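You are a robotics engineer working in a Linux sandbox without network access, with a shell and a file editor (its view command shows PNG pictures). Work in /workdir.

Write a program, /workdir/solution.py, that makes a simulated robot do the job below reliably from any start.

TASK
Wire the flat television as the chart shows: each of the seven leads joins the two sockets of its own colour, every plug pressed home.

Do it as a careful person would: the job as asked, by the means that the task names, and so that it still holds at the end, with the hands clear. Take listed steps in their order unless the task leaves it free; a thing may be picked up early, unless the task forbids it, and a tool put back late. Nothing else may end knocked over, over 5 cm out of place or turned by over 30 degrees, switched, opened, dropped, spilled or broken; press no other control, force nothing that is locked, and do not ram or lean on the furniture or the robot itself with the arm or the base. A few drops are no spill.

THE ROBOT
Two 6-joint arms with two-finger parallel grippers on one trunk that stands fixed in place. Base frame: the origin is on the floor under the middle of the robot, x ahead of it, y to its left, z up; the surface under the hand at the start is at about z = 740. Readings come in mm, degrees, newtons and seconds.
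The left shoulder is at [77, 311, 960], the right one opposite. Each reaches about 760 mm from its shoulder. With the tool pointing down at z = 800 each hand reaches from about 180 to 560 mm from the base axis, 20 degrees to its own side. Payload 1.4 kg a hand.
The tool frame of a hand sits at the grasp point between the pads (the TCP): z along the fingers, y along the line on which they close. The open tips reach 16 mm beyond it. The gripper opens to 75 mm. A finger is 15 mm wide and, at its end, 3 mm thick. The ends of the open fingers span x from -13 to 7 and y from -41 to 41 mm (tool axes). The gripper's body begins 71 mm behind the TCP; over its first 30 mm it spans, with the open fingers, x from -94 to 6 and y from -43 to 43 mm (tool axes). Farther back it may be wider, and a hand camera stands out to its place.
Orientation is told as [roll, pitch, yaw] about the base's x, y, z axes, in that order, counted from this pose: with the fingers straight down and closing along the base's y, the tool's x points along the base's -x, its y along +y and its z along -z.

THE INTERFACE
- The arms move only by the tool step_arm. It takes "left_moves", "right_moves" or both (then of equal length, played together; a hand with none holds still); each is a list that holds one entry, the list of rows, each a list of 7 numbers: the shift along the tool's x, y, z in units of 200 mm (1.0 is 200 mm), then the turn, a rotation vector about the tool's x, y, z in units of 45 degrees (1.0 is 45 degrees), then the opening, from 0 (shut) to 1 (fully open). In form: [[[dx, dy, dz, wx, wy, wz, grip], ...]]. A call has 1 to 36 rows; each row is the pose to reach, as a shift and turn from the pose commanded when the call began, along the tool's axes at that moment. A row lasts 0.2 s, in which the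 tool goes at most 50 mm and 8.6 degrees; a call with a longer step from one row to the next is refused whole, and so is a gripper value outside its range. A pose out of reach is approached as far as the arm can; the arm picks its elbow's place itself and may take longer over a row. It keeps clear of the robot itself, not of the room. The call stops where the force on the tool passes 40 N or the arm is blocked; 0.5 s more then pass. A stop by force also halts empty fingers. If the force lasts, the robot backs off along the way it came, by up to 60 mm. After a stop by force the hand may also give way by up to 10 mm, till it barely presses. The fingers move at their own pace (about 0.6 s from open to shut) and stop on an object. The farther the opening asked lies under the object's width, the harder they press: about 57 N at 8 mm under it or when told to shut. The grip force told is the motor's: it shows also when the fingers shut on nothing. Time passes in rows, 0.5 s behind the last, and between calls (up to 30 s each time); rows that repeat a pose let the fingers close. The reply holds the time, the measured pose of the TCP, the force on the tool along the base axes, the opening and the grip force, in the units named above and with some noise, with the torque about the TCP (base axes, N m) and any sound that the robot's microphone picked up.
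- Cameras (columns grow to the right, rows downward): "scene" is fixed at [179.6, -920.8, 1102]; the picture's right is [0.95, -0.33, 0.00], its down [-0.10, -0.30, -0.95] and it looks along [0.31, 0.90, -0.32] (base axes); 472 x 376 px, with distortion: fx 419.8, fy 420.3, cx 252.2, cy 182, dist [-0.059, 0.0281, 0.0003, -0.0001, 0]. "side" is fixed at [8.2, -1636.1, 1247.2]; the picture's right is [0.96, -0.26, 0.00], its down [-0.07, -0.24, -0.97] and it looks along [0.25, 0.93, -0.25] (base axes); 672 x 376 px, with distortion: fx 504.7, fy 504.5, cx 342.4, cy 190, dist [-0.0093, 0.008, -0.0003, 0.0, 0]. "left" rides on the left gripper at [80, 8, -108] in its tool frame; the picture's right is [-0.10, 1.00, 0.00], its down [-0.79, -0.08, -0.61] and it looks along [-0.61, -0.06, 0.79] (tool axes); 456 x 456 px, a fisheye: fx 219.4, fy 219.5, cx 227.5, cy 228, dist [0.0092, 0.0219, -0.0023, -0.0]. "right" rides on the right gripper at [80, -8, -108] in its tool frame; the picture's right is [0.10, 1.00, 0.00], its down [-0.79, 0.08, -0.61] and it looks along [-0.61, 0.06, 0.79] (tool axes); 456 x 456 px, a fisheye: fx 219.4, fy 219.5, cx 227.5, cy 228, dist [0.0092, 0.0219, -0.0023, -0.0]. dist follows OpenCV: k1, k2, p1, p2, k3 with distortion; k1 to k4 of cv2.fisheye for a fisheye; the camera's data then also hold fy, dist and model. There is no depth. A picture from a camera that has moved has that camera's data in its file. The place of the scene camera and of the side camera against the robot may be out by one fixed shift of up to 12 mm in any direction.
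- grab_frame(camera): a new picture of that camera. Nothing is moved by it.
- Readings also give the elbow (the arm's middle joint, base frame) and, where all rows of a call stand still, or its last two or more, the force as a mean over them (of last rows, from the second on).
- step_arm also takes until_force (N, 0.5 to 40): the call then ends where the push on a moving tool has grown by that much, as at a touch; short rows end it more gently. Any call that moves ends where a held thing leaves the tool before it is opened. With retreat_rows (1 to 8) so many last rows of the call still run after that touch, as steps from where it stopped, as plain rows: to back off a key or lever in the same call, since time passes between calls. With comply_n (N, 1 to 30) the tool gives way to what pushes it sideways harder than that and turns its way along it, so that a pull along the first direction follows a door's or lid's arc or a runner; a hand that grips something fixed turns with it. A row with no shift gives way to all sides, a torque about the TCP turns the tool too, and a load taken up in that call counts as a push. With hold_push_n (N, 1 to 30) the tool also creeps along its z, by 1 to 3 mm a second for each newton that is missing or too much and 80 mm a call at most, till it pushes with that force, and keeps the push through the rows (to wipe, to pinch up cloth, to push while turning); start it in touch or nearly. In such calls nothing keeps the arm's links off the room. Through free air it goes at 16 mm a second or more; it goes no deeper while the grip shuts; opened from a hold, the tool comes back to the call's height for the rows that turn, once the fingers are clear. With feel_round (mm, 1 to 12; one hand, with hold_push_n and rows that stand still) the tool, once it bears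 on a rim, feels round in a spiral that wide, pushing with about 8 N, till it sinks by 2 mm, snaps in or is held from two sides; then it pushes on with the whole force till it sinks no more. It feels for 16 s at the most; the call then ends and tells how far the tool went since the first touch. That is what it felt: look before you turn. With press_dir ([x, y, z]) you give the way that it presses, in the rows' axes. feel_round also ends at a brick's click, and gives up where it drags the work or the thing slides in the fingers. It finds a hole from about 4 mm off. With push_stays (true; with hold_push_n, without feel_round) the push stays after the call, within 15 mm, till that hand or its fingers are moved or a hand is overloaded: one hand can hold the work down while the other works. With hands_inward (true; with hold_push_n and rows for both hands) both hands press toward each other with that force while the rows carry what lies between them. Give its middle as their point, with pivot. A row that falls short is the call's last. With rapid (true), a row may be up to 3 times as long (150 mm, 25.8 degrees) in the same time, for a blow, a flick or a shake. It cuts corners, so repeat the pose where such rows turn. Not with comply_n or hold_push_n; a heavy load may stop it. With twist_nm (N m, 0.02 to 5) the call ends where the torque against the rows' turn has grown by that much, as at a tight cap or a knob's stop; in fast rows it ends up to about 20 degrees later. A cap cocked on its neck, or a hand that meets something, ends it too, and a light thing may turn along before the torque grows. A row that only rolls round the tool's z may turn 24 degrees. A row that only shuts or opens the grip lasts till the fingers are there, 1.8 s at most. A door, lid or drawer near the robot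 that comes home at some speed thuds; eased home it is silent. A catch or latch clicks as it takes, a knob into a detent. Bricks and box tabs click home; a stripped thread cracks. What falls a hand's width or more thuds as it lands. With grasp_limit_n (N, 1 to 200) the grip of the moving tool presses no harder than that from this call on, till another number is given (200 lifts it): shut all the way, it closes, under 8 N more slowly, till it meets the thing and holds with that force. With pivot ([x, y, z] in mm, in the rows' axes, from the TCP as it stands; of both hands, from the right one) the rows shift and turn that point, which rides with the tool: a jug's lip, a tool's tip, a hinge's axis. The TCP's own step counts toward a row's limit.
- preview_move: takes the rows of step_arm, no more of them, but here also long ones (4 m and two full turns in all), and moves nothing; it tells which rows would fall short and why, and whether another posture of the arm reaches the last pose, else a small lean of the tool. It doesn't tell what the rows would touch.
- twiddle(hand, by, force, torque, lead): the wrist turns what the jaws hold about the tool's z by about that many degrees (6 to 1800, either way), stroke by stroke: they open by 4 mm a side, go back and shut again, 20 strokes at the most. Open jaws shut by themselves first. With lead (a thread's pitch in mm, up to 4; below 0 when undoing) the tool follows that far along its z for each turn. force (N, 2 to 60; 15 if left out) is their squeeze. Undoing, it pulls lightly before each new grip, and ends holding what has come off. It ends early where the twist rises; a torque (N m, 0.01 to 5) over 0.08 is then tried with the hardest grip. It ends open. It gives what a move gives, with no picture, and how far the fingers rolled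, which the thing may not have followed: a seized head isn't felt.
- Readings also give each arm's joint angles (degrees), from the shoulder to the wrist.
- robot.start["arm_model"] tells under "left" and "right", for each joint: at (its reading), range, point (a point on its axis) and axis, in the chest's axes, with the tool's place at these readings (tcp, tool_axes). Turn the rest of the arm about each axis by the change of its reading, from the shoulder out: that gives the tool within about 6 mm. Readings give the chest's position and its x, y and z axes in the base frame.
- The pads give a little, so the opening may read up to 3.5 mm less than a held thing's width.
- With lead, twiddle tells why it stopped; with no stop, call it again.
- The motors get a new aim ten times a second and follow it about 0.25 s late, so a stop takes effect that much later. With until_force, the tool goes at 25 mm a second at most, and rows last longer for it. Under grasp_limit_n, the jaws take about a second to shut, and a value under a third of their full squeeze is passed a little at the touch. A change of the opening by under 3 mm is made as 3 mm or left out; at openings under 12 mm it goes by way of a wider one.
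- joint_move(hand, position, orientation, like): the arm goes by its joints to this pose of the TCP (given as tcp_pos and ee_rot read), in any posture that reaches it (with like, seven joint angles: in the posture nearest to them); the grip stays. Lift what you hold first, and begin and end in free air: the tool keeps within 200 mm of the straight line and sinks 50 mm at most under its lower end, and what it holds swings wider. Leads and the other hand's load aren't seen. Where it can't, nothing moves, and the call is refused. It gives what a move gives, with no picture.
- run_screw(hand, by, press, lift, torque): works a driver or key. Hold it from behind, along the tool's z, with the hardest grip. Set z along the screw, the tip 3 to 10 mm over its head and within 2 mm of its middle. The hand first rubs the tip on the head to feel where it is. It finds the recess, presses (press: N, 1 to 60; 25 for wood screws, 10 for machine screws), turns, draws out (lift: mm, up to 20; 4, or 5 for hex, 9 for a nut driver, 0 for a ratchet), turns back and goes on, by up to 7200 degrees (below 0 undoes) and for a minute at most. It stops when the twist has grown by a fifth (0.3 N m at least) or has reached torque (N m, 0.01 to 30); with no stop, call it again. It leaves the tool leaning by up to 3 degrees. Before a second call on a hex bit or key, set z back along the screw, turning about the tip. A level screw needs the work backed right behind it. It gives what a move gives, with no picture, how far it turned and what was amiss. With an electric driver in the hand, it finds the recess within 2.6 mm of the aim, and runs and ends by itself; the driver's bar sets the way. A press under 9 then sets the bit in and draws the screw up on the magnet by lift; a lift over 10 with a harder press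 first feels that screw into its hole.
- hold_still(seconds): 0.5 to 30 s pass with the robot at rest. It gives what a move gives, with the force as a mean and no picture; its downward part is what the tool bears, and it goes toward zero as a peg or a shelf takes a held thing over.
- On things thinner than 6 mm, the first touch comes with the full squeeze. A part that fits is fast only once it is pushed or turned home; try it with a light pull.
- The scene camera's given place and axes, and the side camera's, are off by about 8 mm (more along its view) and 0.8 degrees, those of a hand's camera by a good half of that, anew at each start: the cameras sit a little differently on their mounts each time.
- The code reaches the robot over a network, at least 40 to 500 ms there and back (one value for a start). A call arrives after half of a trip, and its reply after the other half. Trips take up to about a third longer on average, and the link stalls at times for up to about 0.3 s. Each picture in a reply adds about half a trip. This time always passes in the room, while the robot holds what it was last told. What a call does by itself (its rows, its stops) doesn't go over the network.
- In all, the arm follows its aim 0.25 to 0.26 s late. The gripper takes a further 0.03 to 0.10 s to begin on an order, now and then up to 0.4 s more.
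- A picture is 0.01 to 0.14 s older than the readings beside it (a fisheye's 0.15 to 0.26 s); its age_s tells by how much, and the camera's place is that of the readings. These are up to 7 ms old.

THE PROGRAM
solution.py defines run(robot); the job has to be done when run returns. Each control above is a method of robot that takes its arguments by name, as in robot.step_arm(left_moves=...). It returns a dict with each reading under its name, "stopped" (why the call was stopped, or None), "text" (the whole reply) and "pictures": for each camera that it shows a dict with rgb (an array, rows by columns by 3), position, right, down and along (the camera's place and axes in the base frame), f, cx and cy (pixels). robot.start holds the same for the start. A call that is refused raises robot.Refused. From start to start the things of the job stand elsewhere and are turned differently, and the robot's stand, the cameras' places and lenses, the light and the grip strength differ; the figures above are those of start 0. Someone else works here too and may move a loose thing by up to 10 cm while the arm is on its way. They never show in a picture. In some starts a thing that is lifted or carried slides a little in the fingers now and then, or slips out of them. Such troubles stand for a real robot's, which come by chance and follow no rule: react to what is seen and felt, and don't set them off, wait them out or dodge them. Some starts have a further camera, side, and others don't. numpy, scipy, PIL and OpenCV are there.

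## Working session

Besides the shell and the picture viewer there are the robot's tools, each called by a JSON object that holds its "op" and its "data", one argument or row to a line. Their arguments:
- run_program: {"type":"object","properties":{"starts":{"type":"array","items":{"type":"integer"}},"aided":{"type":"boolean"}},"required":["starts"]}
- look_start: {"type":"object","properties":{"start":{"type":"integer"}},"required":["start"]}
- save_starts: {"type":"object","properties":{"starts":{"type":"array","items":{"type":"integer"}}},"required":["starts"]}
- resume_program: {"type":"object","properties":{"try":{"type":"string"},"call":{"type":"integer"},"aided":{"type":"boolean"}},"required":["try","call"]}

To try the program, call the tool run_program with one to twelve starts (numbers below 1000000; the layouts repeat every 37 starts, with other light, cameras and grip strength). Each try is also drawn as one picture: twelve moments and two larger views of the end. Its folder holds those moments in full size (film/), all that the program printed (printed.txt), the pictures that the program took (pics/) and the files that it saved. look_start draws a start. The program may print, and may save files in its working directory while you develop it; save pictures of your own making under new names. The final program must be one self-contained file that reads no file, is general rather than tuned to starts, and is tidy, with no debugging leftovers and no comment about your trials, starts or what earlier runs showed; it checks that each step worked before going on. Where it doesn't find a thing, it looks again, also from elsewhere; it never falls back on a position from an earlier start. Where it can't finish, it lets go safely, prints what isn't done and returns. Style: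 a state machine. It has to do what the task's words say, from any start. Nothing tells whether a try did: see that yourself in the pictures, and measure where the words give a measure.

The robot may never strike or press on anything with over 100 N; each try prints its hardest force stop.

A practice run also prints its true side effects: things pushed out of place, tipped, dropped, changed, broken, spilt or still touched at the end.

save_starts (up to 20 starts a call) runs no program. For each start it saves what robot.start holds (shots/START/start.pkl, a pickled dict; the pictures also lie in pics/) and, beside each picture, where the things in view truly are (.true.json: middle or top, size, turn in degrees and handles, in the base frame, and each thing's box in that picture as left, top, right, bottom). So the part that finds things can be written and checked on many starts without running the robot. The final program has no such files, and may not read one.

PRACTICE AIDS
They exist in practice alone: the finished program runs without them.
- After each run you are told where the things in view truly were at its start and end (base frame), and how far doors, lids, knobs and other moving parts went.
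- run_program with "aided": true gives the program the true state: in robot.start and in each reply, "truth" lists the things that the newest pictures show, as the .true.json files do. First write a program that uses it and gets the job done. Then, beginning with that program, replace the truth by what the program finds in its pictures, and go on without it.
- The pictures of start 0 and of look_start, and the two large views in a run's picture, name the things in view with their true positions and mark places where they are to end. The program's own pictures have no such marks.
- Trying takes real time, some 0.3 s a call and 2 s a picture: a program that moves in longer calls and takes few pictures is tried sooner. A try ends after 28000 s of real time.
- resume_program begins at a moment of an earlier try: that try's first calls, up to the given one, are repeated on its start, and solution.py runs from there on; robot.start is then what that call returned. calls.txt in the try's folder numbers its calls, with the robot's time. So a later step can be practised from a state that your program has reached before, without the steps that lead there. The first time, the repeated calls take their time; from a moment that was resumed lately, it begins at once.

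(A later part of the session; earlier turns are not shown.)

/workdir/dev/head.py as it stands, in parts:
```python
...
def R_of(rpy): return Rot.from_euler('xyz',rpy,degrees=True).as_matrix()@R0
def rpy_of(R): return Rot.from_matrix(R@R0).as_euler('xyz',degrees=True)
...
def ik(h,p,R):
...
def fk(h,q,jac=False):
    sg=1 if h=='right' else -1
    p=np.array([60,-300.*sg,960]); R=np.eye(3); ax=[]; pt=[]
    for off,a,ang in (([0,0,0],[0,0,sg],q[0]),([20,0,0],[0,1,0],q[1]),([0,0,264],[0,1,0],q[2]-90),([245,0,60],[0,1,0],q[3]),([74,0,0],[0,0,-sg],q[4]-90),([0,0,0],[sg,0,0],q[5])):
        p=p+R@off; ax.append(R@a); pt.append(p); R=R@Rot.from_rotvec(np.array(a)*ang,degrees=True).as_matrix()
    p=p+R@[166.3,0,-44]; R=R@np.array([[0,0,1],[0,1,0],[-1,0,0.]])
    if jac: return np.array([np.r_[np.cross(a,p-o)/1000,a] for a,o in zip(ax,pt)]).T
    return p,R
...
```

{"op": "resume_program", "data": {
  "try": "006_start2",
  "call": 34,
  "aided": true
}}

```text
start 2: the program ran to its end; ended at 69 s after 7 calls; force stops 0; side effects: flat tv is still touched; picture: runs/008_start2/film.png
truly, at the start (base frame, mm): brown lead middle [291.0, -249.0, 744.0]; brown plug middle [195.0, -192.0, 748.0], turned -123.0 degrees; brown plug middle [387.0, -302.0, 748.0], turned -120.0 degrees; orange lead middle [419.0, 484.0, 744.0]; orange plug middle [304.0, 448.0, 748.0], turned -72.0 degrees; orange plug middle [534.0, 521.0, 748.0], turned -73.0 degrees; red lead middle [423.0, -359.0, 744.0]; red plug middle [299.0, -326.0, 748.0], turned -105.0 degrees; red plug middle [546.0, -392.0, 748.0], turned -105.0 degrees; blue lead middle [393.0, 283.0, 744.0]; blue plug middle [271.0, 285.0, 748.0], turned -91.0 degrees; blue plug middle [514.0,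 280.0, 748.0], turned -91.0 degrees; yellow lead middle [327.0, 366.0, 744.0]; yellow plug middle [200.0, 376.0, 748.0], turned -94.0 degrees; yellow plug middle [455.0, 357.0, 748.0], turned -94.0 degrees; white lead middle [367.0, -230.0, 744.0]
truly, at the end (base frame, mm): brown lead middle [291.0, -249.0, 744.0]; brown plug middle [195.0, -192.0, 748.0], turned -123.0 degrees; brown plug middle [387.0, -302.0, 748.0], turned -120.0 degrees; orange lead middle [419.0, 484.0, 744.0]; orange plug middle [304.0, 448.0, 748.0], turned -72.0 degrees; orange plug middle [534.0, 521.0, 748.0], turned -73.0 degrees; red lead middle [388.0, 39.0, 773.0]; red plug middle [406.0, -20.0, 776.0], turned 82.0 degrees; red plug middle [456.0, 34.0, 770.0], turned 112.0 degrees; blue lead middle [393.0, 283.0, 744.0]; blue plug middle [271.0, 285.0, 748.0], turned -91.0 degrees; blue plug middle [514.0, 280.0, 748.0], turned -91.0 degrees; yellow lead middle [327.0, 366.0, 744.0]; yellow plug middle [200.0, 376.0, 748.0], turned -94.0 degrees; yellow plug middle [455.0, 357.0, 748.0], turned -94.0 degrees; white lead middle [367.0, -230.0, 744.0]
   tip [-6.3 -0.6  4.1] 1.0 6
 t 64.3 r [428.5, -39.5, 803.7] [-10.3, -57.0, 101.1] F [3.8, 1.1, 8.9] gap 12.0 57.8  ['the right tool went since the first touch: [-1.9, -2.4, -1.4]']
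   tip [-3.7  1.3  0.1] 3.0 6
grip t 66.5 r [421.9, -46.0, 794.1] [-7.6, -55.4, 98.2] F [0.8, -0.2, 5.9] gap 30.0 0.2  
   tip [-26.    8.9 -17. ] 67.0 79
move [421.3 -79.1 816.6] [ -7.6 -55.4  98.2] t 67.9 r [402.0, -93.0, 789.9] [2.2, -50.8, 88.5] F [3.7, 0.9, -1.5] gap 30.0 0.1  
   tip [-31.3   8.7 -17. ] 82.0 80
```

```bash
cd /workdir; ls; ls dev runs; cat dev/base0.py dev/kin0.py dev/base1.py
```

```text
dev
pics
runs
shots
solution.py
start0
up.py
v
dev:
ba.py
ba2.py
base0.py
base1.py
cam0.py
head.py
k.py
kin.py
kin0.py
t.py
tvs.pkl
x1.py

runs:
002_start0
003_start0
004_start0
005_start2
006_start2
007_start0
007_start2
007_start5
007_start9
008_start2
import numpy as np, time, pickle, json
from scipy.spatial.transform import Rotation as Rot
R0=np.diag([-1.,1.,-1.])
def R_of(rpy): return Rot.from_euler('xyz',rpy,degrees=True).as_matrix()@R0
def rpy_of(R): return Rot.from_matrix(R@R0).as_euler('xyz',degrees=True)
def Rz(a): return Rot.from_euler('z',a,degrees=True).as_matrix()
def Ry(a): return Rot.from_euler('y',a,degrees=True).as_matrix()
def Rx(a): return Rot.from_euler('x',a,degrees=True).as_matrix()
class Bot:
    def __init__(s,robot):
        s.r=robot; s.last=robot.start; s.grip={'left':1.,'right':1.}; s.truth=robot.start.get('truth')
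    def pose(s,h): return np.array(s.last[h+'_tcp_pos'],float),R_of(s.last[h+'_ee_rot'])
    def note(s,rep,tag=''):
        if 'left_tcp_pos' in rep: s.last=rep
        if rep.get('truth'): s.truth=rep['truth']
        return rep
    def show(s,h,tag=''):
        r=s.last
        print(tag,'t',r['time_s'],h,r[h+'_tcp_pos'],r[h+'_ee_rot'],'F',r[h+'_force'],'T',r[h+'_wrist_torque'],'gap',r[h+'_finger_gap'],r[h+'_gripper_force'],'q',r[h+'_joint angles'],'stop',r['stopped'],list(r.get('pictures',{})))
    def rows(s,h,p,R,grip=None,step=35,astep=7,hold=0):
        p0,Rc=s.pose(h)
        if grip is not None: s.grip[h]=grip
        d=Rc.T@(np.array(p)-p0); w=Rot.from_matrix(Rc.T@R).as_rotvec(degrees=True)
        n=int(max(1,np.ceil(np.linalg.norm(d)/step),np.ceil(np.linalg.norm(w)/astep)))
        n=min(n,36-hold)
        rows=[[*(d*k/n/200),*(w*k/n/45),s.grip[h]] for k in range(1,n+1)]
        return [[float(x) for x in r] for r in rows+[rows[-1]]*hold]
    def move(s,h,p,R,grip=None,step=35,astep=7,hold=1,**kw):
        rows=s.rows(h,p,R,grip,step,astep,hold)
        t=time.time()
        rep=s.note(s.r.step_arm(**{h+'_moves':[rows]},**kw))
        s.show(h,'move(%.1fs) want %s %s'%(time.time()-t,np.round(p,1),np.round(rpy_of(R),1)))
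        return rep
    def setgrip(s,h,g,**kw):
        s.grip[h]=g
        rep=s.note(s.r.step_arm(**{h+'_moves':[[[0,0,0,0,0,0,g]]]},**kw)); s.show(h,'grip'); return rep
LO=np.array([-148,-88,2,-88,2,-118.]);HI=np.array([173,118,175,88,178,118.])
def ik(h,p,R):
    sg=1 if h=='right' else -1
    W=np.array(p,float)-44*R[:,0]-166.3*R[:,2]-[60,-300*sg,960]
    a=np.arctan2(W[1],W[0]); r=np.hypot(W[0],W[1])
    Rl=Rz(-np.degrees(a))@R; z=Rl[:,2]
    q6=np.arcsin(np.clip(z[1],-1,1)); phi=np.arctan2(-z[2],z[0])
    c=np.array([r-20-74*np.cos(phi),W[2]+74*np.sin(phi)])
    D=np.hypot(*c); L1,L2=264.,252.24
    k=(D*D-L1*L1-L2*L2)/(2*L1*L2)
    if abs(k)>1: return None
    e=np.arccos(k)
    q2=np.arctan2(c[0],c[1])-np.arctan2(L2*np.sin(e),L1+L2*np.cos(e))
    q4=np.degrees(e)+13.76
    q5=np.degrees(phi)-np.degrees(q2)-(q4-90)
    M=(Ry(np.degrees(phi))@Rz(np.degrees(q6))).T@Rl
    q7=np.degrees(np.arctan2(M[2,1],M[1,1]))
    return np.array([sg*np.degrees(a),np.degrees(q2),q4,q5,90-sg*np.degrees(q6),sg*q7])
def margin(h,p,R):
    q=ik(h,p,R)
    return -99 if q is None else min(np.min(q-LO),np.min(HI-q),q[2]-20)
def fk(h,q,jac=False):
    sg=1 if h=='right' else -1
    p=np.array([60,-300.*sg,960]); R=np.eye(3); ax=[]; pt=[]
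    for off,a,ang in (([0,0,0],[0,0,sg],q[0]),([20,0,0],[0,1,0],q[1]),([0,0,264],[0,1,0],q[2]-90),([245,0,60],[0,1,0],q[3]),([74,0,0],[0,0,-sg],q[4]-90),([0,0,0],[sg,0,0],q[5])):
        p=p+R@off; ax.append(R@a); pt.append(p); R=R@Rot.from_rotvec(np.array(a)*ang,degrees=True).as_matrix()
    p=p+R@[166.3,0,-44]; R=R@np.array([[0,0,1],[0,1,0],[-1,0,0.]])
    if jac: return np.array([np.r_[np.cross(a,p-o)/1000,a] for a,o in zip(ax,pt)]).T
    return p,R
np.set_printoptions(precision=1,suppress=True,linewidth=200)
DB=np.array([.35,1.3,1.05,.8,.5,.65])
class Bot:
    def __init__(s,robot):
        s.r=robot; s.last=robot.start; s.truth=robot.start.get('truth')
        s.grip={h:min(1,s.last[h+'_finger_gap']/75) for h in ('left','right')}
        s.qc={h:s.q(h) for h in ('left','right')}; s.db={h:DB.copy() for h in ('left','right')}
    def pose(s,h): return np.array(s.last[h+'_tcp_pos'],float),R_of(s.last[h+'_ee_rot'])
    def q(s,h): return np.array(s.last[h+'_joint angles'])[[0,1,3,4,5,6]]
    def show(s,h,tag=''):
        r=s.last
        extra=[l for l in r['text'].split('\n') if not l.startswith(('time_s','left_','right_','chest','left j','right j'))]
        print(tag,'t',r['time_s'],h[0],r[h+'_tcp_pos'],r[h+'_ee_rot'],'F',r[h+'_force'],'gap',r[h+'_finger_gap'],r[h+'_gripper_force'],r['stopped'] or '',extra or '')
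    def pic(s,*cs):
        for c in cs:
            rep=s.r.grab_frame(camera=c); s.truth=rep.get('truth') or s.truth
        return rep['pictures'][c]
    def play(s,h,poses,grip=None,sync=True,tag='',**kw):
        p0,Rc=fk(h,s.qc[h]); q0=s.q(h)
        if grip is not None: s.grip[h]=grip
        rows=[[float(x) for x in (*(Rc.T@(p-p0)/200),*(Rot.from_matrix(Rc.T@R).as_rotvec(degrees=True)/45),s.grip[h])] for p,R in poses]
        s.last=rep=s.r.step_arm(**{h+'_moves':[rows]},**kw); s.truth=rep.get('truth') or s.truth
        qe=ik(h,*poses[-1]); q=s.q(h)
        s.qc[h]=q if qe is None else qe
        if sync: s.qc[h]=np.clip(s.qc[h],q-s.db[h],q+s.db[h])
        if tag is not None: s.show(h,tag)
        return rep
    def line(s,h,p,R,step=35,astep=7):
        p0,Rc=fk(h,s.qc[h]); w=Rot.from_matrix(Rc.T@R).as_rotvec(degrees=True)
        n=int(min(32,max(1,np.ceil(np.linalg.norm(p-p0)/step),np.ceil(np.linalg.norm(w)/astep))))
        return [(p0+(p-p0)*k/n,Rc@Rot.from_rotvec(w*k/n,degrees=True).as_matrix()) for k in range(1,n+1)]
    def move(s,h,p,R,grip=None,step=35,hold=1,tag='move',**kw):
        p=np.array(p,float); P=s.line(h,p,R,step)
        return s.play(h,P+P[-1:]*hold,grip,tag=tag and '%s %s %s'%(tag,p,rpy_of(R)),**kw)
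    def fine(s,h,p,R,grip=None,n=2,tag='fine'):
        p=np.array(p,float); qd=ik(h,p,R)
        for i in range(n):
            q=s.q(h); e=qd-q
            if i and np.linalg.norm(s.pose(h)[0]-p)<.6: break
            sg=np.where(abs(e)>.12,np.sign(e),0)
            qc=qd+sg*s.db[h]
            P=s.line(h,*fk(h,qc)); P+=P[-1:]*2
            s.play(h,P,grip,sync=False,tag=None)
            q1=s.q(h); moved=(q1-q)*sg>.15
            s.qc[h]=np.where(moved,q1+sg*s.db[h],np.clip(qc,q1-s.db[h],q1+s.db[h]))
        if tag: s.show(h,'%s(%d) err %s'%(tag,i+1,s.pose(h)[0]-p))
    def setgrip(s,h,g,**kw): return s.play(h,[fk(h,s.qc[h])],g,tag='grip',**kw)
    def plug(s,col,near):
        c=[t for t in s.truth if t['name']==col+' plug']
        return min(c,key=lambda t:np.linalg.norm(np.array(t['centre'])-near))
```

```bash
cd /workdir; cat dev/cam0.py; cat up.py; cat dev/x*.py | head -150
```

```text
import numpy as np, json, cv2
from scipy.spatial.transform import Rotation as Rot
class Cam:
    def __init__(s,d,rgb=None):
        s.p=np.array(d['position'],float); R=np.array([d['right'],d['down'],d['along']],float).T
        u,_,v=np.linalg.svd(R); s.R=u@v
        s.f=np.array([d['f'],d['fy']]); s.c=np.array([d['cx'],d['cy']]); s.k=np.array(d['dist']); s.fish=d['model']=='fisheye'
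        s.rgb=d.get('rgb') if rgb is None else rgb
    def pix(s,X):
        X=np.asarray(X,float)
        if s.fish:
            r=np.hypot(X[...,0],X[...,1]); t=np.arctan2(r,X[...,2]); t2=t*t
            td=t*(1+t2*(s.k[0]+t2*(s.k[1]+t2*(s.k[2]+t2*s.k[3]))))
            return X[...,:2]*(td/np.maximum(r,1e-9))[...,None]*s.f+s.c
        x=X[...,:2]/X[...,2:]; r2=(x*x).sum(-1,keepdims=True)
        return x*(1+r2*(s.k[0]+r2*s.k[1]))*s.f+s.c
    def proj(s,P): return s.pix((np.asarray(P,float)-s.p)@s.R)
    def ray(s,uv):
        x=(np.asarray(uv,float)-s.c)/s.f; td=np.maximum(np.linalg.norm(x,axis=-1),1e-9); t=td.copy()
        if s.fish:
            for _ in range(8):
                t2=t*t; t=td/(1+t2*(s.k[0]+t2*(s.k[1]+t2*(s.k[2]+t2*s.k[3]))))
            d=np.concatenate([x*(np.sin(t)/td)[...,None],np.cos(t)[...,None]],-1)
        else:
            for _ in range(8): t=td/(1+t*t*(s.k[0]+t*t*s.k[1]))
            d=np.concatenate([x*(t/td)[...,None],np.ones_like(t)[...,None]],-1); d/=np.linalg.norm(d,axis=-1,keepdims=True)
        return d@s.R.T
    def onz(s,uv,z):
        d=s.ray(uv); return s.p+d*((z-s.p[2])/d[...,2])[...,None]
    def moved(s,x):
        import copy
        c=copy.copy(s); c.p=s.p+x[:3]; c.R=Rot.from_rotvec(x[3:6]).as_matrix()@s.R; return c
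def load(f):
    f=f.replace('.png','')
    return Cam(json.load(open(f+'.json')),cv2.imread(f+'.png')[:,:,::-1].copy())
import sys, cv2, numpy as np
# usage: up.py out scale file[:x0,y0,x1,y1] ...
out=sys.argv[1]; s=float(sys.argv[2]); ims=[]
for a in sys.argv[3:]:
    f,*c=a.split(':'); im=cv2.imread(f)
    if c:
        x0,y0,x1,y1=map(int,c[0].split(',')); im=im[y0:y1,x0:x1]
    ims.append(cv2.resize(im,None,fx=s,fy=s,interpolation=cv2.INTER_CUBIC))
import os
n=int(os.environ.get('N',len(ims)))
h=max(i.shape[0] for i in ims); w=max(i.shape[1] for i in ims)
ims=[cv2.copyMakeBorder(i,0,h-i.shape[0],0,w-i.shape[1],cv2.BORDER_CONSTANT) for i in ims]
while len(ims)%n: ims.append(np.zeros_like(ims[0]))
cv2.imwrite(out,np.vstack([np.hstack(ims[i:i+n]) for i in range(0,len(ims),n)]))
def run(robot):
    b=Bot(robot); h='right'; b.grip[h]=0
    S=np.array([437,-29.8,779.5]); beta=55.5; ax=np.array([np.sin(np.radians(beta)),0,np.cos(np.radians(beta))])
    def tip():
        t=b.plug('red',b.pose(h)[0]); x=np.array(t['centre'])+13.5*b.pose(h)[1]@ax
        print('   tip',x-S,t['yaw'],t['tilt']); return x
    tip()
    d=b.pose(h)[1].T@[0,0,-1]
    b.play(h,[fk(h,b.qc[h])]*3,hold_push_n=20,feel_round=6,press_dir=[float(x) for x in d]); tip()
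    b.pic(h,'left')
    b.setgrip(h,.4); tip()
    p,R=b.pose(h); b.move(h,p-R[:,2]*40,R); tip(); b.pic(h,'left')
```

View /workdir/start0/pics/000_scene.png

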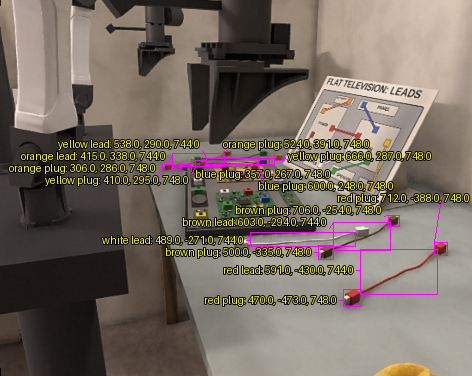

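```bash
cd /workdir; ls runs/008_start2/pics runs/006_start2/pics runs/005_start2/pics; cat runs/006_start2/calls.txt | cut -c1-200; cat runs/008_start2/printed.txt | cut -c1-600
```

```text
runs/005_start2/pics:
000_left.json
000_left.png
000_right.json
000_right.png
000_scene.json
000_scene.png
000_side.json
000_side.png
006_right.json
006_right.png
007_side.json
007_side.png
011_right.json
011_right.png
012_side.json
012_side.png
014_right.json
014_right.png
015_side.json
015_side.png
018_right.json
018_right.png
019_side.json
019_side.png
021_right.json
021_right.png
022_side.json
022_side.png

runs/006_start2/pics:
030_right.json
030_right.png
031_left.json
031_left.png
032_scene.json
032_scene.png
038_right.json
038_right.png
039_left.json
039_left.png
040_scene.json
040_scene.png
048_right.json
048_right.png
050_left.json
050_left.png
051_scene.json
051_scene.png

runs/008_start2/pics:
047_right.json
047_right.png
048_left.json
048_left.png
051_right.json
051_right.png
052_left.json
052_left.png
1 2.3 s step_arm
2 4.5 s step_arm
3 5.9 s step_arm
4 7.3 s step_arm
5 7.7 s grab_frame
6 8.1 s grab_frame
7 9.7 s step_arm
8 11.1 s step_arm
9 11.4 s grab_frame
10 11.9 s grab_frame
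11 15.8 s step_arm
12 16.1 s grab_frame
13 16.5 s grab_frame
14 17.9 s step_arm
15 18.2 s grab_frame
16 18.7 s grab_frame
17 20.3 s step_arm
18 22.5 s step_arm
19 25.3 s step_arm
20 28.1 s step_arm
21 30.9 s step_arm
22 34.2 s step_arm
23 34.5 s grab_frame
24 35.0 s grab_frame
25 35.4 s grab_frame
26 37.0 s step_arm
27 38.4 s step_arm
28 39.8 s step_arm
29 41.2 s step_arm
30 41.5 s grab_frame
31 42.0 s grab_frame
32 42.5 s grab_frame
33 44.3 s step_arm
34 45.9 s step_arm
35 47.5 s step_arm
36 49.1 s step_arm
37 50.7 s step_arm
38 52.4 s step_arm
39 52.7 s grab_frame
40 53.1 s grab_frame
41 53.6 s grab_frame
   tip [-6.3 -0.6  4.1] 1.0 6
 t 64.3 r [428.5, -39.5, 803.7] [-10.3, -57.0, 101.1] F [3.8, 1.1, 8.9] gap 12.0 57.8  ['the right tool went since the first touch: [-1.9, -2.4, -1.4]']
   tip [-3.7  1.3  0.1] 3.0 6
grip t 66.5 r [421.9, -46.0, 794.1] [-7.6, -55.4, 98.2] F [0.8, -0.2, 5.9] gap 30.0 0.2  
   tip [-26.    8.9 -17. ] 67.0 79
move [421.3 -79.1 816.6] [ -7.6 -55.4  98.2] t 67.9 r [402.0, -93.0, 789.9] [2.2, -50.8, 88.5] F [3.7, 0.9, -1.5] gap 30.0 0.1  
   tip [-31.3   8.7 -17. ] 82.0 80
```

```bash
cd /workdir; N=3 python3 up.py v/a.png 1.3 runs/006_start2/pics/030_right.png runs/006_start2/pics/031_left.png runs/005_start2/pics/006_right.png runs/005_start2/pics/011_right.png runs/005_start2/pics/018_right.png runs/005_start2/pics/021_right.png
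```

```text
(no output)
```

View /workdir/v/a.png

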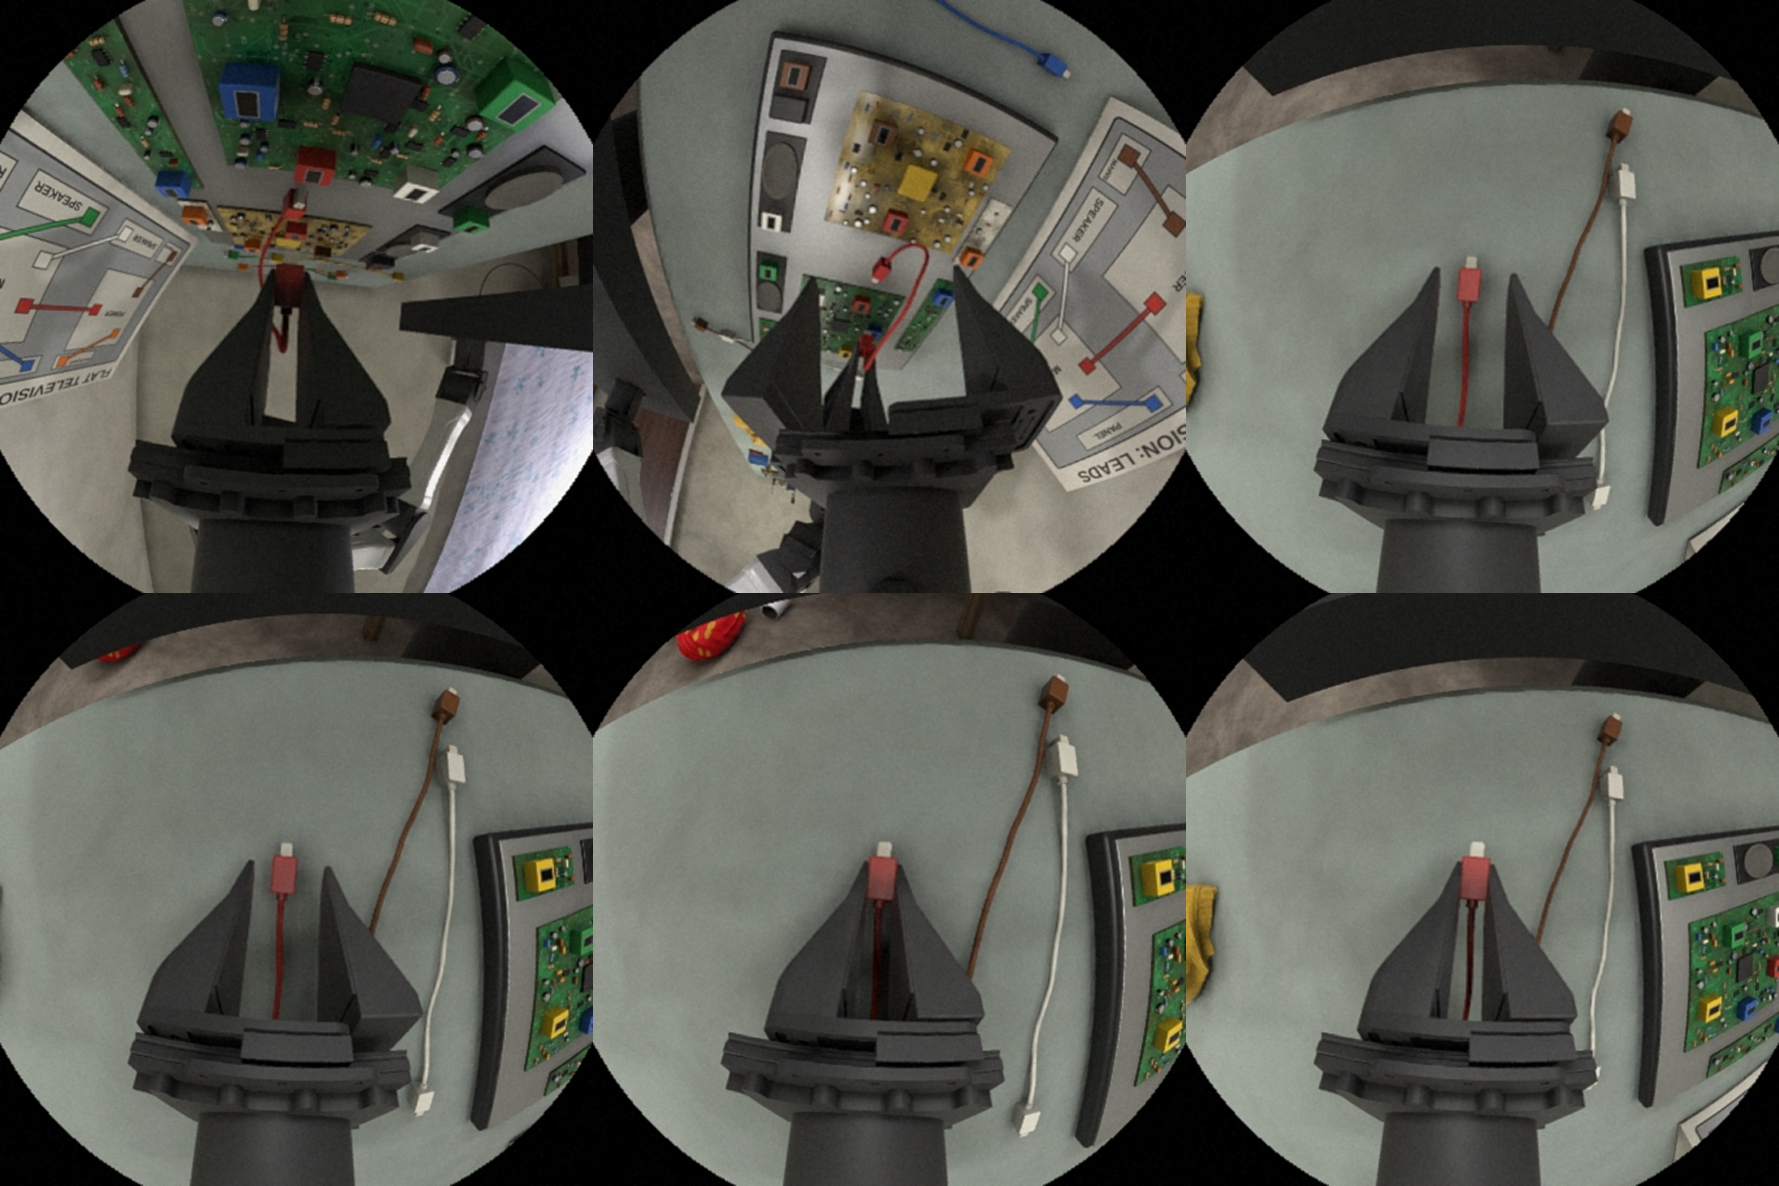

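```bash
cd /workdir; cat > dev/base2.py <<'EOF'
np.set_printoptions(precision=1,suppress=True,linewidth=200)
DB=np.array([.3,1.1,.9,.6,.55,.4])
class Bot:
    def __init__(s,robot):
        s.r=robot; s.last=robot.start; s.truth=robot.start.get('truth')
        H=('left','right')
        s.grip={h:(0 if s.last[h+'_gripper_force']>5 else min(1,s.last[h+'_finger_gap']/75)) for h in H}
        s.qc={h:s.q(h) for h in H}; s.lag={h:np.array([-DB,DB]) for h in H}
    def pose(s,h): return np.array(s.last[h+'_tcp_pos'],float),R_of(s.last[h+'_ee_rot'])
    def q(s,h): return np.array(s.last[h+'_joint angles'])[[0,1,3,4,5,6]]
    def show(s,h,tag=''):
        r=s.last
        extra=[l for l in r['text'].split('\n') if not l.startswith(('time_s','left_','right_','chest','left j','right j'))]
        print(tag,'t',r['time_s'],h[0],r[h+'_tcp_pos'],r[h+'_ee_rot'],'F',r[h+'_force'],'gap',r[h+'_finger_gap'],r[h+'_gripper_force'],'lag',s.qc[h]-s.q(h),r['stopped'] or '',extra or '')
    def pic(s,*cs):
        for c in cs:
            rep=s.r.grab_frame(camera=c); s.truth=rep.get('truth') or s.truth
        return rep['pictures'][c]
    def play(s,h,poses,grip=None,tag='',learn=True,**kw):
        p0,Rc=fk(h,s.qc[h]); q0=s.q(h); c0=s.qc[h]
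        if grip is not None: s.grip[h]=grip
        rows=[[float(x) for x in (*(Rc.T@(p-p0)/200),*(Rot.from_matrix(Rc.T@R).as_rotvec(degrees=True)/45),s.grip[h])] for p,R in poses]
        s.last=rep=s.r.step_arm(**{h+'_moves':[rows]},**kw); s.truth=rep.get('truth') or s.truth
        qe=ik(h,*poses[-1]); q=s.q(h)
        s.qc[h]=qc=q if qe is None or rep['stopped'] or 'hold_push_n' in kw else qe
        if learn and not rep['stopped']:
            L=s.lag[h]; d=qc-q
            up=(q-q0>.15)&(q-q0<3)&(qc>c0); dn=(q-q0<-.15)&(q-q0>-3)&(qc<c0)
            L[1]=np.where(up,.5*(d+L[1]),np.maximum(L[1],d)); L[0]=np.where(dn,.5*(d+L[0]),np.minimum(L[0],d))
        if tag is not None: s.show(h,tag)
        return rep
    def line(s,h,p,R,step=35,astep=7):
        p0,Rc=fk(h,s.qc[h]); w=Rot.from_matrix(Rc.T@R).as_rotvec(degrees=True)
        n=int(min(32,max(1,np.ceil(np.linalg.norm(p-p0)/step),np.ceil(np.linalg.norm(w)/astep))))
        return [(p0+(p-p0)*k/n,Rc@Rot.from_rotvec(w*k/n,degrees=True).as_matrix()) for k in range(1,n+1)]
    def move(s,h,p,R,grip=None,step=35,hold=1,tag='move',**kw):
        p=np.array(p,float); P=s.line(h,p,R,step)
        return s.play(h,P+P[-1:]*hold,grip,tag=tag and '%s %s %s'%(tag,p,rpy_of(R)),**kw)
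    def fine(s,h,p,R,grip=None,n=3,tag='fine',tol=.6,**kw):
        p=np.array(p,float); qd=ik(h,p,R)
        for i in range(n):
            q=s.q(h); e=qd-q; L=s.lag[h]; d=s.qc[h]-q
            if i and np.linalg.norm(s.pose(h)[0]-p)<tol: break
            qc=np.where(e>.1,qd+L[1],np.where(e<-.1,qd+L[0],s.qc[h]))
            P=s.line(h,*fk(h,qc)); P+=P[-1:]*2
            s.play(h,P,grip,tag=None,**kw)
            if tag: print('      e',s.pose(h)[0]-p,'eq',s.q(h)-qd)
        if tag: s.show(h,'%s(%d) err %s'%(tag,i+1,s.pose(h)[0]-p))
    def setgrip(s,h,g,**kw): return s.play(h,[fk(h,s.qc[h])],g,tag='grip',**kw)
    def plug(s,col,near):
        c=[t for t in s.truth if t['name']==col+' plug']
        return min(c,key=lambda t:np.linalg.norm(np.array(t['centre'])-near))
EOF
cat dev/base0.py | sed '/^class Bot/,$d' > dev/b0.py; cat dev/b0.py dev/kin0.py dev/base2.py > dev/head.py
cat > dev/x1.py <<'EOF'
def run(robot):
    b=Bot(robot); h='right'; b.grip[h]=0
    print(robot.preview_move(right_moves=[[[0,0,0,0,0,0,0]]])['text'])
    print(robot.preview_move(right_moves=[[[0,0,4,0,0,0,0]]])['text'])
    b.pic(h)
    S=np.array([437,-29.8,779.5]); beta=55.5; ax=np.array([np.sin(np.radians(beta)),0,np.cos(np.radians(beta))])
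    def tip():
        t=b.plug('red',b.pose(h)[0]); x=np.array(t['centre'])+13.5*b.pose(h)[1]@ax
        print('   tip',x-S,t['yaw'],t['tilt']); return x
    R=b.pose(h)[1]
    for k in range(3):
        e=tip()-S-[0,0,4]
        if k and np.linalg.norm(e[:2])<1: break
        b.fine(h,b.pose(h)[0]-e,R)
    tip(); b.pic(h,'left')
    p0=b.pose(h)[0]
    for dz in (3,5,7,9):
        b.fine(h,p0-[0,0,dz],R,n=1,learn=False); tip()
    for k in range(5):
        q=b.qc[h]; J=fk(h,q,True); 
        dq=np.degrees(J.T@[0,0,-4,0,0,0]/np.array([80,80,80,10,10,10.]))
        b.play(h,[fk(h,q+dq)]*3,learn=False,tag='push %s'%dq); tip()
    b.pic(h,'left')
EOF
cat dev/head.py dev/x1.py > solution.py
```

```text
(no output)
```

{"op": "resume_program", "data": {
  "try": "006_start2",
  "call": 34,
  "aided": true
}}

```text
start 2: the program ran to its end; ended at 70 s after 22 calls; force stops 1, the hardest at 40 N; side effects: flat red a is still touched; picture: runs/009_start2/film.png
truly, at the start (base frame, mm): brown lead middle [291.0, -249.0, 744.0]; brown plug middle [195.0, -192.0, 748.0], turned -123.0 degrees; brown plug middle [387.0, -302.0, 748.0], turned -120.0 degrees; orange lead middle [419.0, 484.0, 744.0]; orange plug middle [304.0, 448.0, 748.0], turned -72.0 degrees; orange plug middle [534.0, 521.0, 748.0], turned -73.0 degrees; red lead middle [423.0, -359.0, 744.0]; red plug middle [299.0, -326.0, 748.0], turned -105.0 degrees; red plug middle [546.0, -392.0, 748.0], turned -105.0 degrees; blue lead middle [393.0, 283.0, 744.0]; blue plug middle [271.0, 285.0, 748.0], turned -91.0 degrees; blue plug middle [514.0, 280.0, 748.0], turned -91.0 degrees; yellow lead middle [327.0, 366.0, 744.0]; yellow plug middle [200.0, 376.0, 748.0],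 turned -94.0 degrees; yellow plug middle [455.0, 357.0, 748.0], turned -94.0 degrees; white lead middle [367.0, -230.0, 744.0]
truly, at the end (base frame, mm): brown lead middle [291.0, -249.0, 744.0]; brown plug middle [195.0, -192.0, 748.0], turned -123.0 degrees; brown plug middle [387.0, -302.0, 748.0], turned -120.0 degrees; orange lead middle [419.0, 484.0, 744.0]; orange plug middle [304.0, 448.0, 748.0], turned -72.0 degrees; orange plug middle [534.0, 521.0, 748.0], turned -73.0 degrees; red lead middle [451.0, 45.0, 808.0]; red plug middle [438.0, -29.0, 786.0], turned 1.0 degrees; red plug middle [443.0, 26.0, 772.0], turned -12.0 degrees; blue lead middle [393.0, 283.0, 744.0]; blue plug middle [271.0, 285.0, 748.0], turned -91.0 degrees; blue plug middle [514.0, 280.0, 748.0], turned -91.0 degrees; yellow lead middle [327.0, 366.0, 744.0]; yellow plug middle [200.0, 376.0, 748.0], turned -94.0 degrees; yellow plug middle [455.0, 357.0, 748.0], turned -94.0 degrees; white lead middle [367.0, -230.0, 744.0]
7 -1.1  0.2] eq [-0.2 -0.  -0.  -0.1  0.3 -0. ]
fine(3) err [ 1.7 -1.1  0.2] t 55.5 r [437.7, -37.2, 812.4] [1.4, -49.5, 89.1] F [-1.3, 0.2, -2.8] gap 12.0 58.6 lag [ 0.1 -2.5 -1.5  1.3 -0.4  0.2]  
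   tip [0.8 0.4 4.1] 1.0 6
   tip [0.8 0.4 4.1] 1.0 6
      e [ 0.   0.  -2.2] eq [-0.   0.4 -0.2  0.1  0.1  0.1]
fine(1) err [ 0.   0.  -2.2] t 57.9 r [437.7, -37.2, 807.2] [2.3, -49.5, 88.5] F [-6.1, -1.1, 2.3] gap 12.0 57.9 lag [ 0.2  0.5 -1.4  1.2 -0.4 -0.5]  
   tip [0.7 0.4 0.1] 1.0 6
      e [0.2 0.1 0.4] eq [-0.  -0.2  0.3 -0.4 -0.1 -0.1]
fine(1) err [0.2 0.1 0.4] t 59.3 r [437.9, -37.1, 807.8] [1.4, -49.9, 89.4] F [4.8, 2.2, -0.8] gap 12.0 58.2 lag [ 0.2 -2.3  0.6 -0.  -0.2 -0.3]  
   tip [0.8 0.5 0.1] 1.0 6
      e [0.  0.1 0.6] eq [-0.  -0.1  0.1 -0.2 -0.   0.4]
fine(1) err [0.  0.1 0.6] t 60.7 r [437.7, -37.1, 806.0] [2.1, -49.8, 88.5] F [-6.9, -1.8, 4.8] gap 12.0 57.6 lag [ 0.2  1.  -1.7  0.1  1.3 -0.1]  
   tip [ 0.7  0.5 -0.9] 1.0 6
      e [0.3 0.  2.5] eq [-0.1 -0.3 -0.1  0.2 -0.3  0.4]
fine(1) err [0.3 0.  2.5] t 62.1 r [438.0, -37.2, 805.9] [2.3, -50.0, 88.4] F [-7.0, -2.6, 4.7] gap 12.0 57.9 lag [ 0.3  1.2 -1.6 -0.6  1.6 -0.8]  
   tip [ 0.7  0.5 -0.9] 1.0 6
push [0.  1.3 0.8 1.6 1.8 0. ] t 63.5 r [437.8, -37.3, 804.8] [2.6, -49.9, 88.1] F [-6.4, -2.4, 8.9] gap 12.0 58.0 lag [ 0.3  2.2 -0.7  0.9  3.4 -0.8]  
   tip [ 0.6  0.5 -0.9] 1.0 5
push [ 0.   1.2  0.7  1.3  1.8 -0. ] t 65.0 r [437.2, -37.3, 803.6] [3.7, -50.0, 87.4] F [-5.8, -3.5, 12.9] gap 12.0 57.9 lag [ 0.4  3.   0.5  1.6  5.6 -0.8]  
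   tip [ 1.4  0.5 -0.9] 1.0 5
push [ 0.   1.2  0.7  1.1  1.7 -0.1] t 66.4 r [436.8, -37.6, 802.8] [3.8, -49.9, 87.3] F [-4.2, -2.1, 15.8] gap 12.0 57.9 lag [ 0.4  4.   1.2  2.6  7.3 -0.9]  
   tip [ 1.4  0.5 -0.9] 1.0 5
push [ 0.   1.2  0.6  0.8  1.6 -0.1] t 67.8 r [436.3, -38.2, 799.1] [4.2, -49.6, 87.0] F [-3.3, -1.6, 18.7] gap 12.0 58.0 lag [ 0.4  4.7  1.8  3.6  8.7 -0.9]  
   tip [ 1.4 -0.6 -3.9] 1.0 6
push [ 0.   1.1  0.6  0.6  1.6 -0.1] t 69.0 r [437.2, -37.0, 800.0] [4.3, -50.2, 86.9] F [0.3, -0.8, 3.2] gap 12.0 58.2 lag [0. 0. 0. 0. 0. 0.] stopped in row 3 (right hand): the force on the tool passed its limit at 40 N (the readings are from after the stop); the commanded pose is now the measured one ['heard: snap', 'stops so far: 1, the hardest at 40 N', 'stopped in row 3 (right hand): the force on the tool passed its limit at 40 N (the readings are from after the stop); the commanded pose is now the measured one']
   tip [ 0.4 -0.4 -6.9] 1.0 6
```

```bash
cd /workdir; head -30 runs/009_start2/printed.txt | cut -c1-400; ls runs/009_start2/pics; N=2 python3 up.py v/a.png 3 $(ls runs/009_start2/pics/*right.png | tail -2 | sed 's/$/:128,60,328,260/')  $(ls runs/009_start2/pics/*left.png | tail -2| sed 's/$/:128,140,328,340/')
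```

```text
every row is in reach
right hand would fall short: row 1 (row 1: the arm is stretched; short by 464.0 mm and 0.0 degrees; no clear posture reaches the last pose from here)
   tip [-6.3 -0.6  3.1] 1.0 6
      e [-2.6 -2.5 -4.8] eq [-0.5  0.4  0.8 -0.8 -0.9  0.2]
      e [-1.4 -0.4 -2.4] eq [-0.3  0.4  0.2 -0.2 -0.9 -0.1]
      e [-0.2 -1.6 -3.3] eq [-0.2  0.3  0.2 -0.2 -0.1  0.2]
fine(3) err [-0.2 -1.6 -3.3] t 51.2 r [436.6, -38.7, 808.3] [2.5, -49.6, 88.2] F [0.9, 0.0, -2.1] gap 12.0 57.6 lag [ 0.6 -1.9 -1.6  1.3  1.5  0.2]  
   tip [ 0.6 -2.6  0.1] 0.0 6
      e [-0.2 -2.8 -3.8] eq [-0.3  0.5 -0.   0.2  0.1 -0. ]
      e [ 0.2  0.9 -1.8] eq [ 0.2  0.2 -0.  -0.3  0.4 -0. ]
      e [ 1.7 -1.1  0.2] eq [-0.2 -0.  -0.  -0.1  0.3 -0. ]
fine(3) err [ 1.7 -1.1  0.2] t 55.5 r [437.7, -37.2, 812.4] [1.4, -49.5, 89.1] F [-1.3, 0.2, -2.8] gap 12.0 58.6 lag [ 0.1 -2.5 -1.5  1.3 -0.4  0.2]  
   tip [0.8 0.4 4.1] 1.0 6
   tip [0.8 0.4 4.1] 1.0 6
      e [ 0.   0.  -2.2] eq [-0.   0.4 -0.2  0.1  0.1  0.1]
fine(1) err [ 0.   0.  -2.2] t 57.9 r [437.7, -37.2, 807.2] [2.3, -49.5, 88.5] F [-6.1, -1.1, 2.3] gap 12.0 57.9 lag [ 0.2  0.5 -1.4  1.2 -0.4 -0.5]  
   tip [0.7 0.4 0.1] 1.0 6
      e [0.2 0.1 0.4] eq [-0.  -0.2  0.3 -0.4 -0.1 -0.1]
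fine(1) err [0.2 0.1 0.4] t 59.3 r [437.9, -37.1, 807.8] [1.4, -49.9, 89.4] F [4.8, 2.2, -0.8] gap 12.0 58.2 lag [ 0.2 -2.3  0.6 -0.  -0.2 -0.3]  
   tip [0.8 0.5 0.1] 1.0 6
      e [0.  0.1 0.6] eq [-0.  -0.1  0.1 -0.2 -0.   0.4]
fine(1) err [0.  0.1 0.6] t 60.7 r [437.7, -37.1, 806.0] [2.1, -49.8, 88.5] F [-6.9, -1.8, 4.8] gap 12.0 57.6 lag [ 0.2  1.  -1.7  0.1  1.3 -0.1]  
   tip [ 0.7  0.5 -0.9] 1.0 6
      e [0.3 0.  2.5] eq [-0.1 -0.3 -0.1  0.2 -0.3  0.4]
fine(1) err [0.3 0.  2.5] t 62.1 r [438.0, -37.2, 805.9] [2.3, -50.0, 88.4] F [-7.0, -2.6, 4.7] gap 12.0 57.9 lag [ 0.3  1.2 -1.6 -0.6  1.6 -0.8]  
   tip [ 0.7  0.5 -0.9] 1.0 6
push [0.  1.3 0.8 1.6 1.8 0. ] t 63.5 r [437.8, -37.3, 804.8] [2.6, -49.9, 88.1] F [-6.4, -2.4, 8.9] gap 12.0 58.0 lag [ 0.3  2.2 -0.7  0.9  3.4 -0.8]  
   tip [ 0.6  0.5 -0.9] 1.0 5
push [ 0.   1.2  0.7  1.3  1.8 -0. ] t 65.0 r [437.2, -37.3, 803.6] [3.7, -50.0, 87.4] F [-5.8, -3.5, 12.9] gap 12.0 57.9 lag [ 0.4  3.   0.5  1.6  5.6 -0.8]  
   tip [ 1.4  0.5 -0.9] 1.0 5
048_right.json
048_right.png
057_right.json
057_right.png
058_left.json
058_left.png
070_right.json
070_right.png
071_left.json
071_left.png
```

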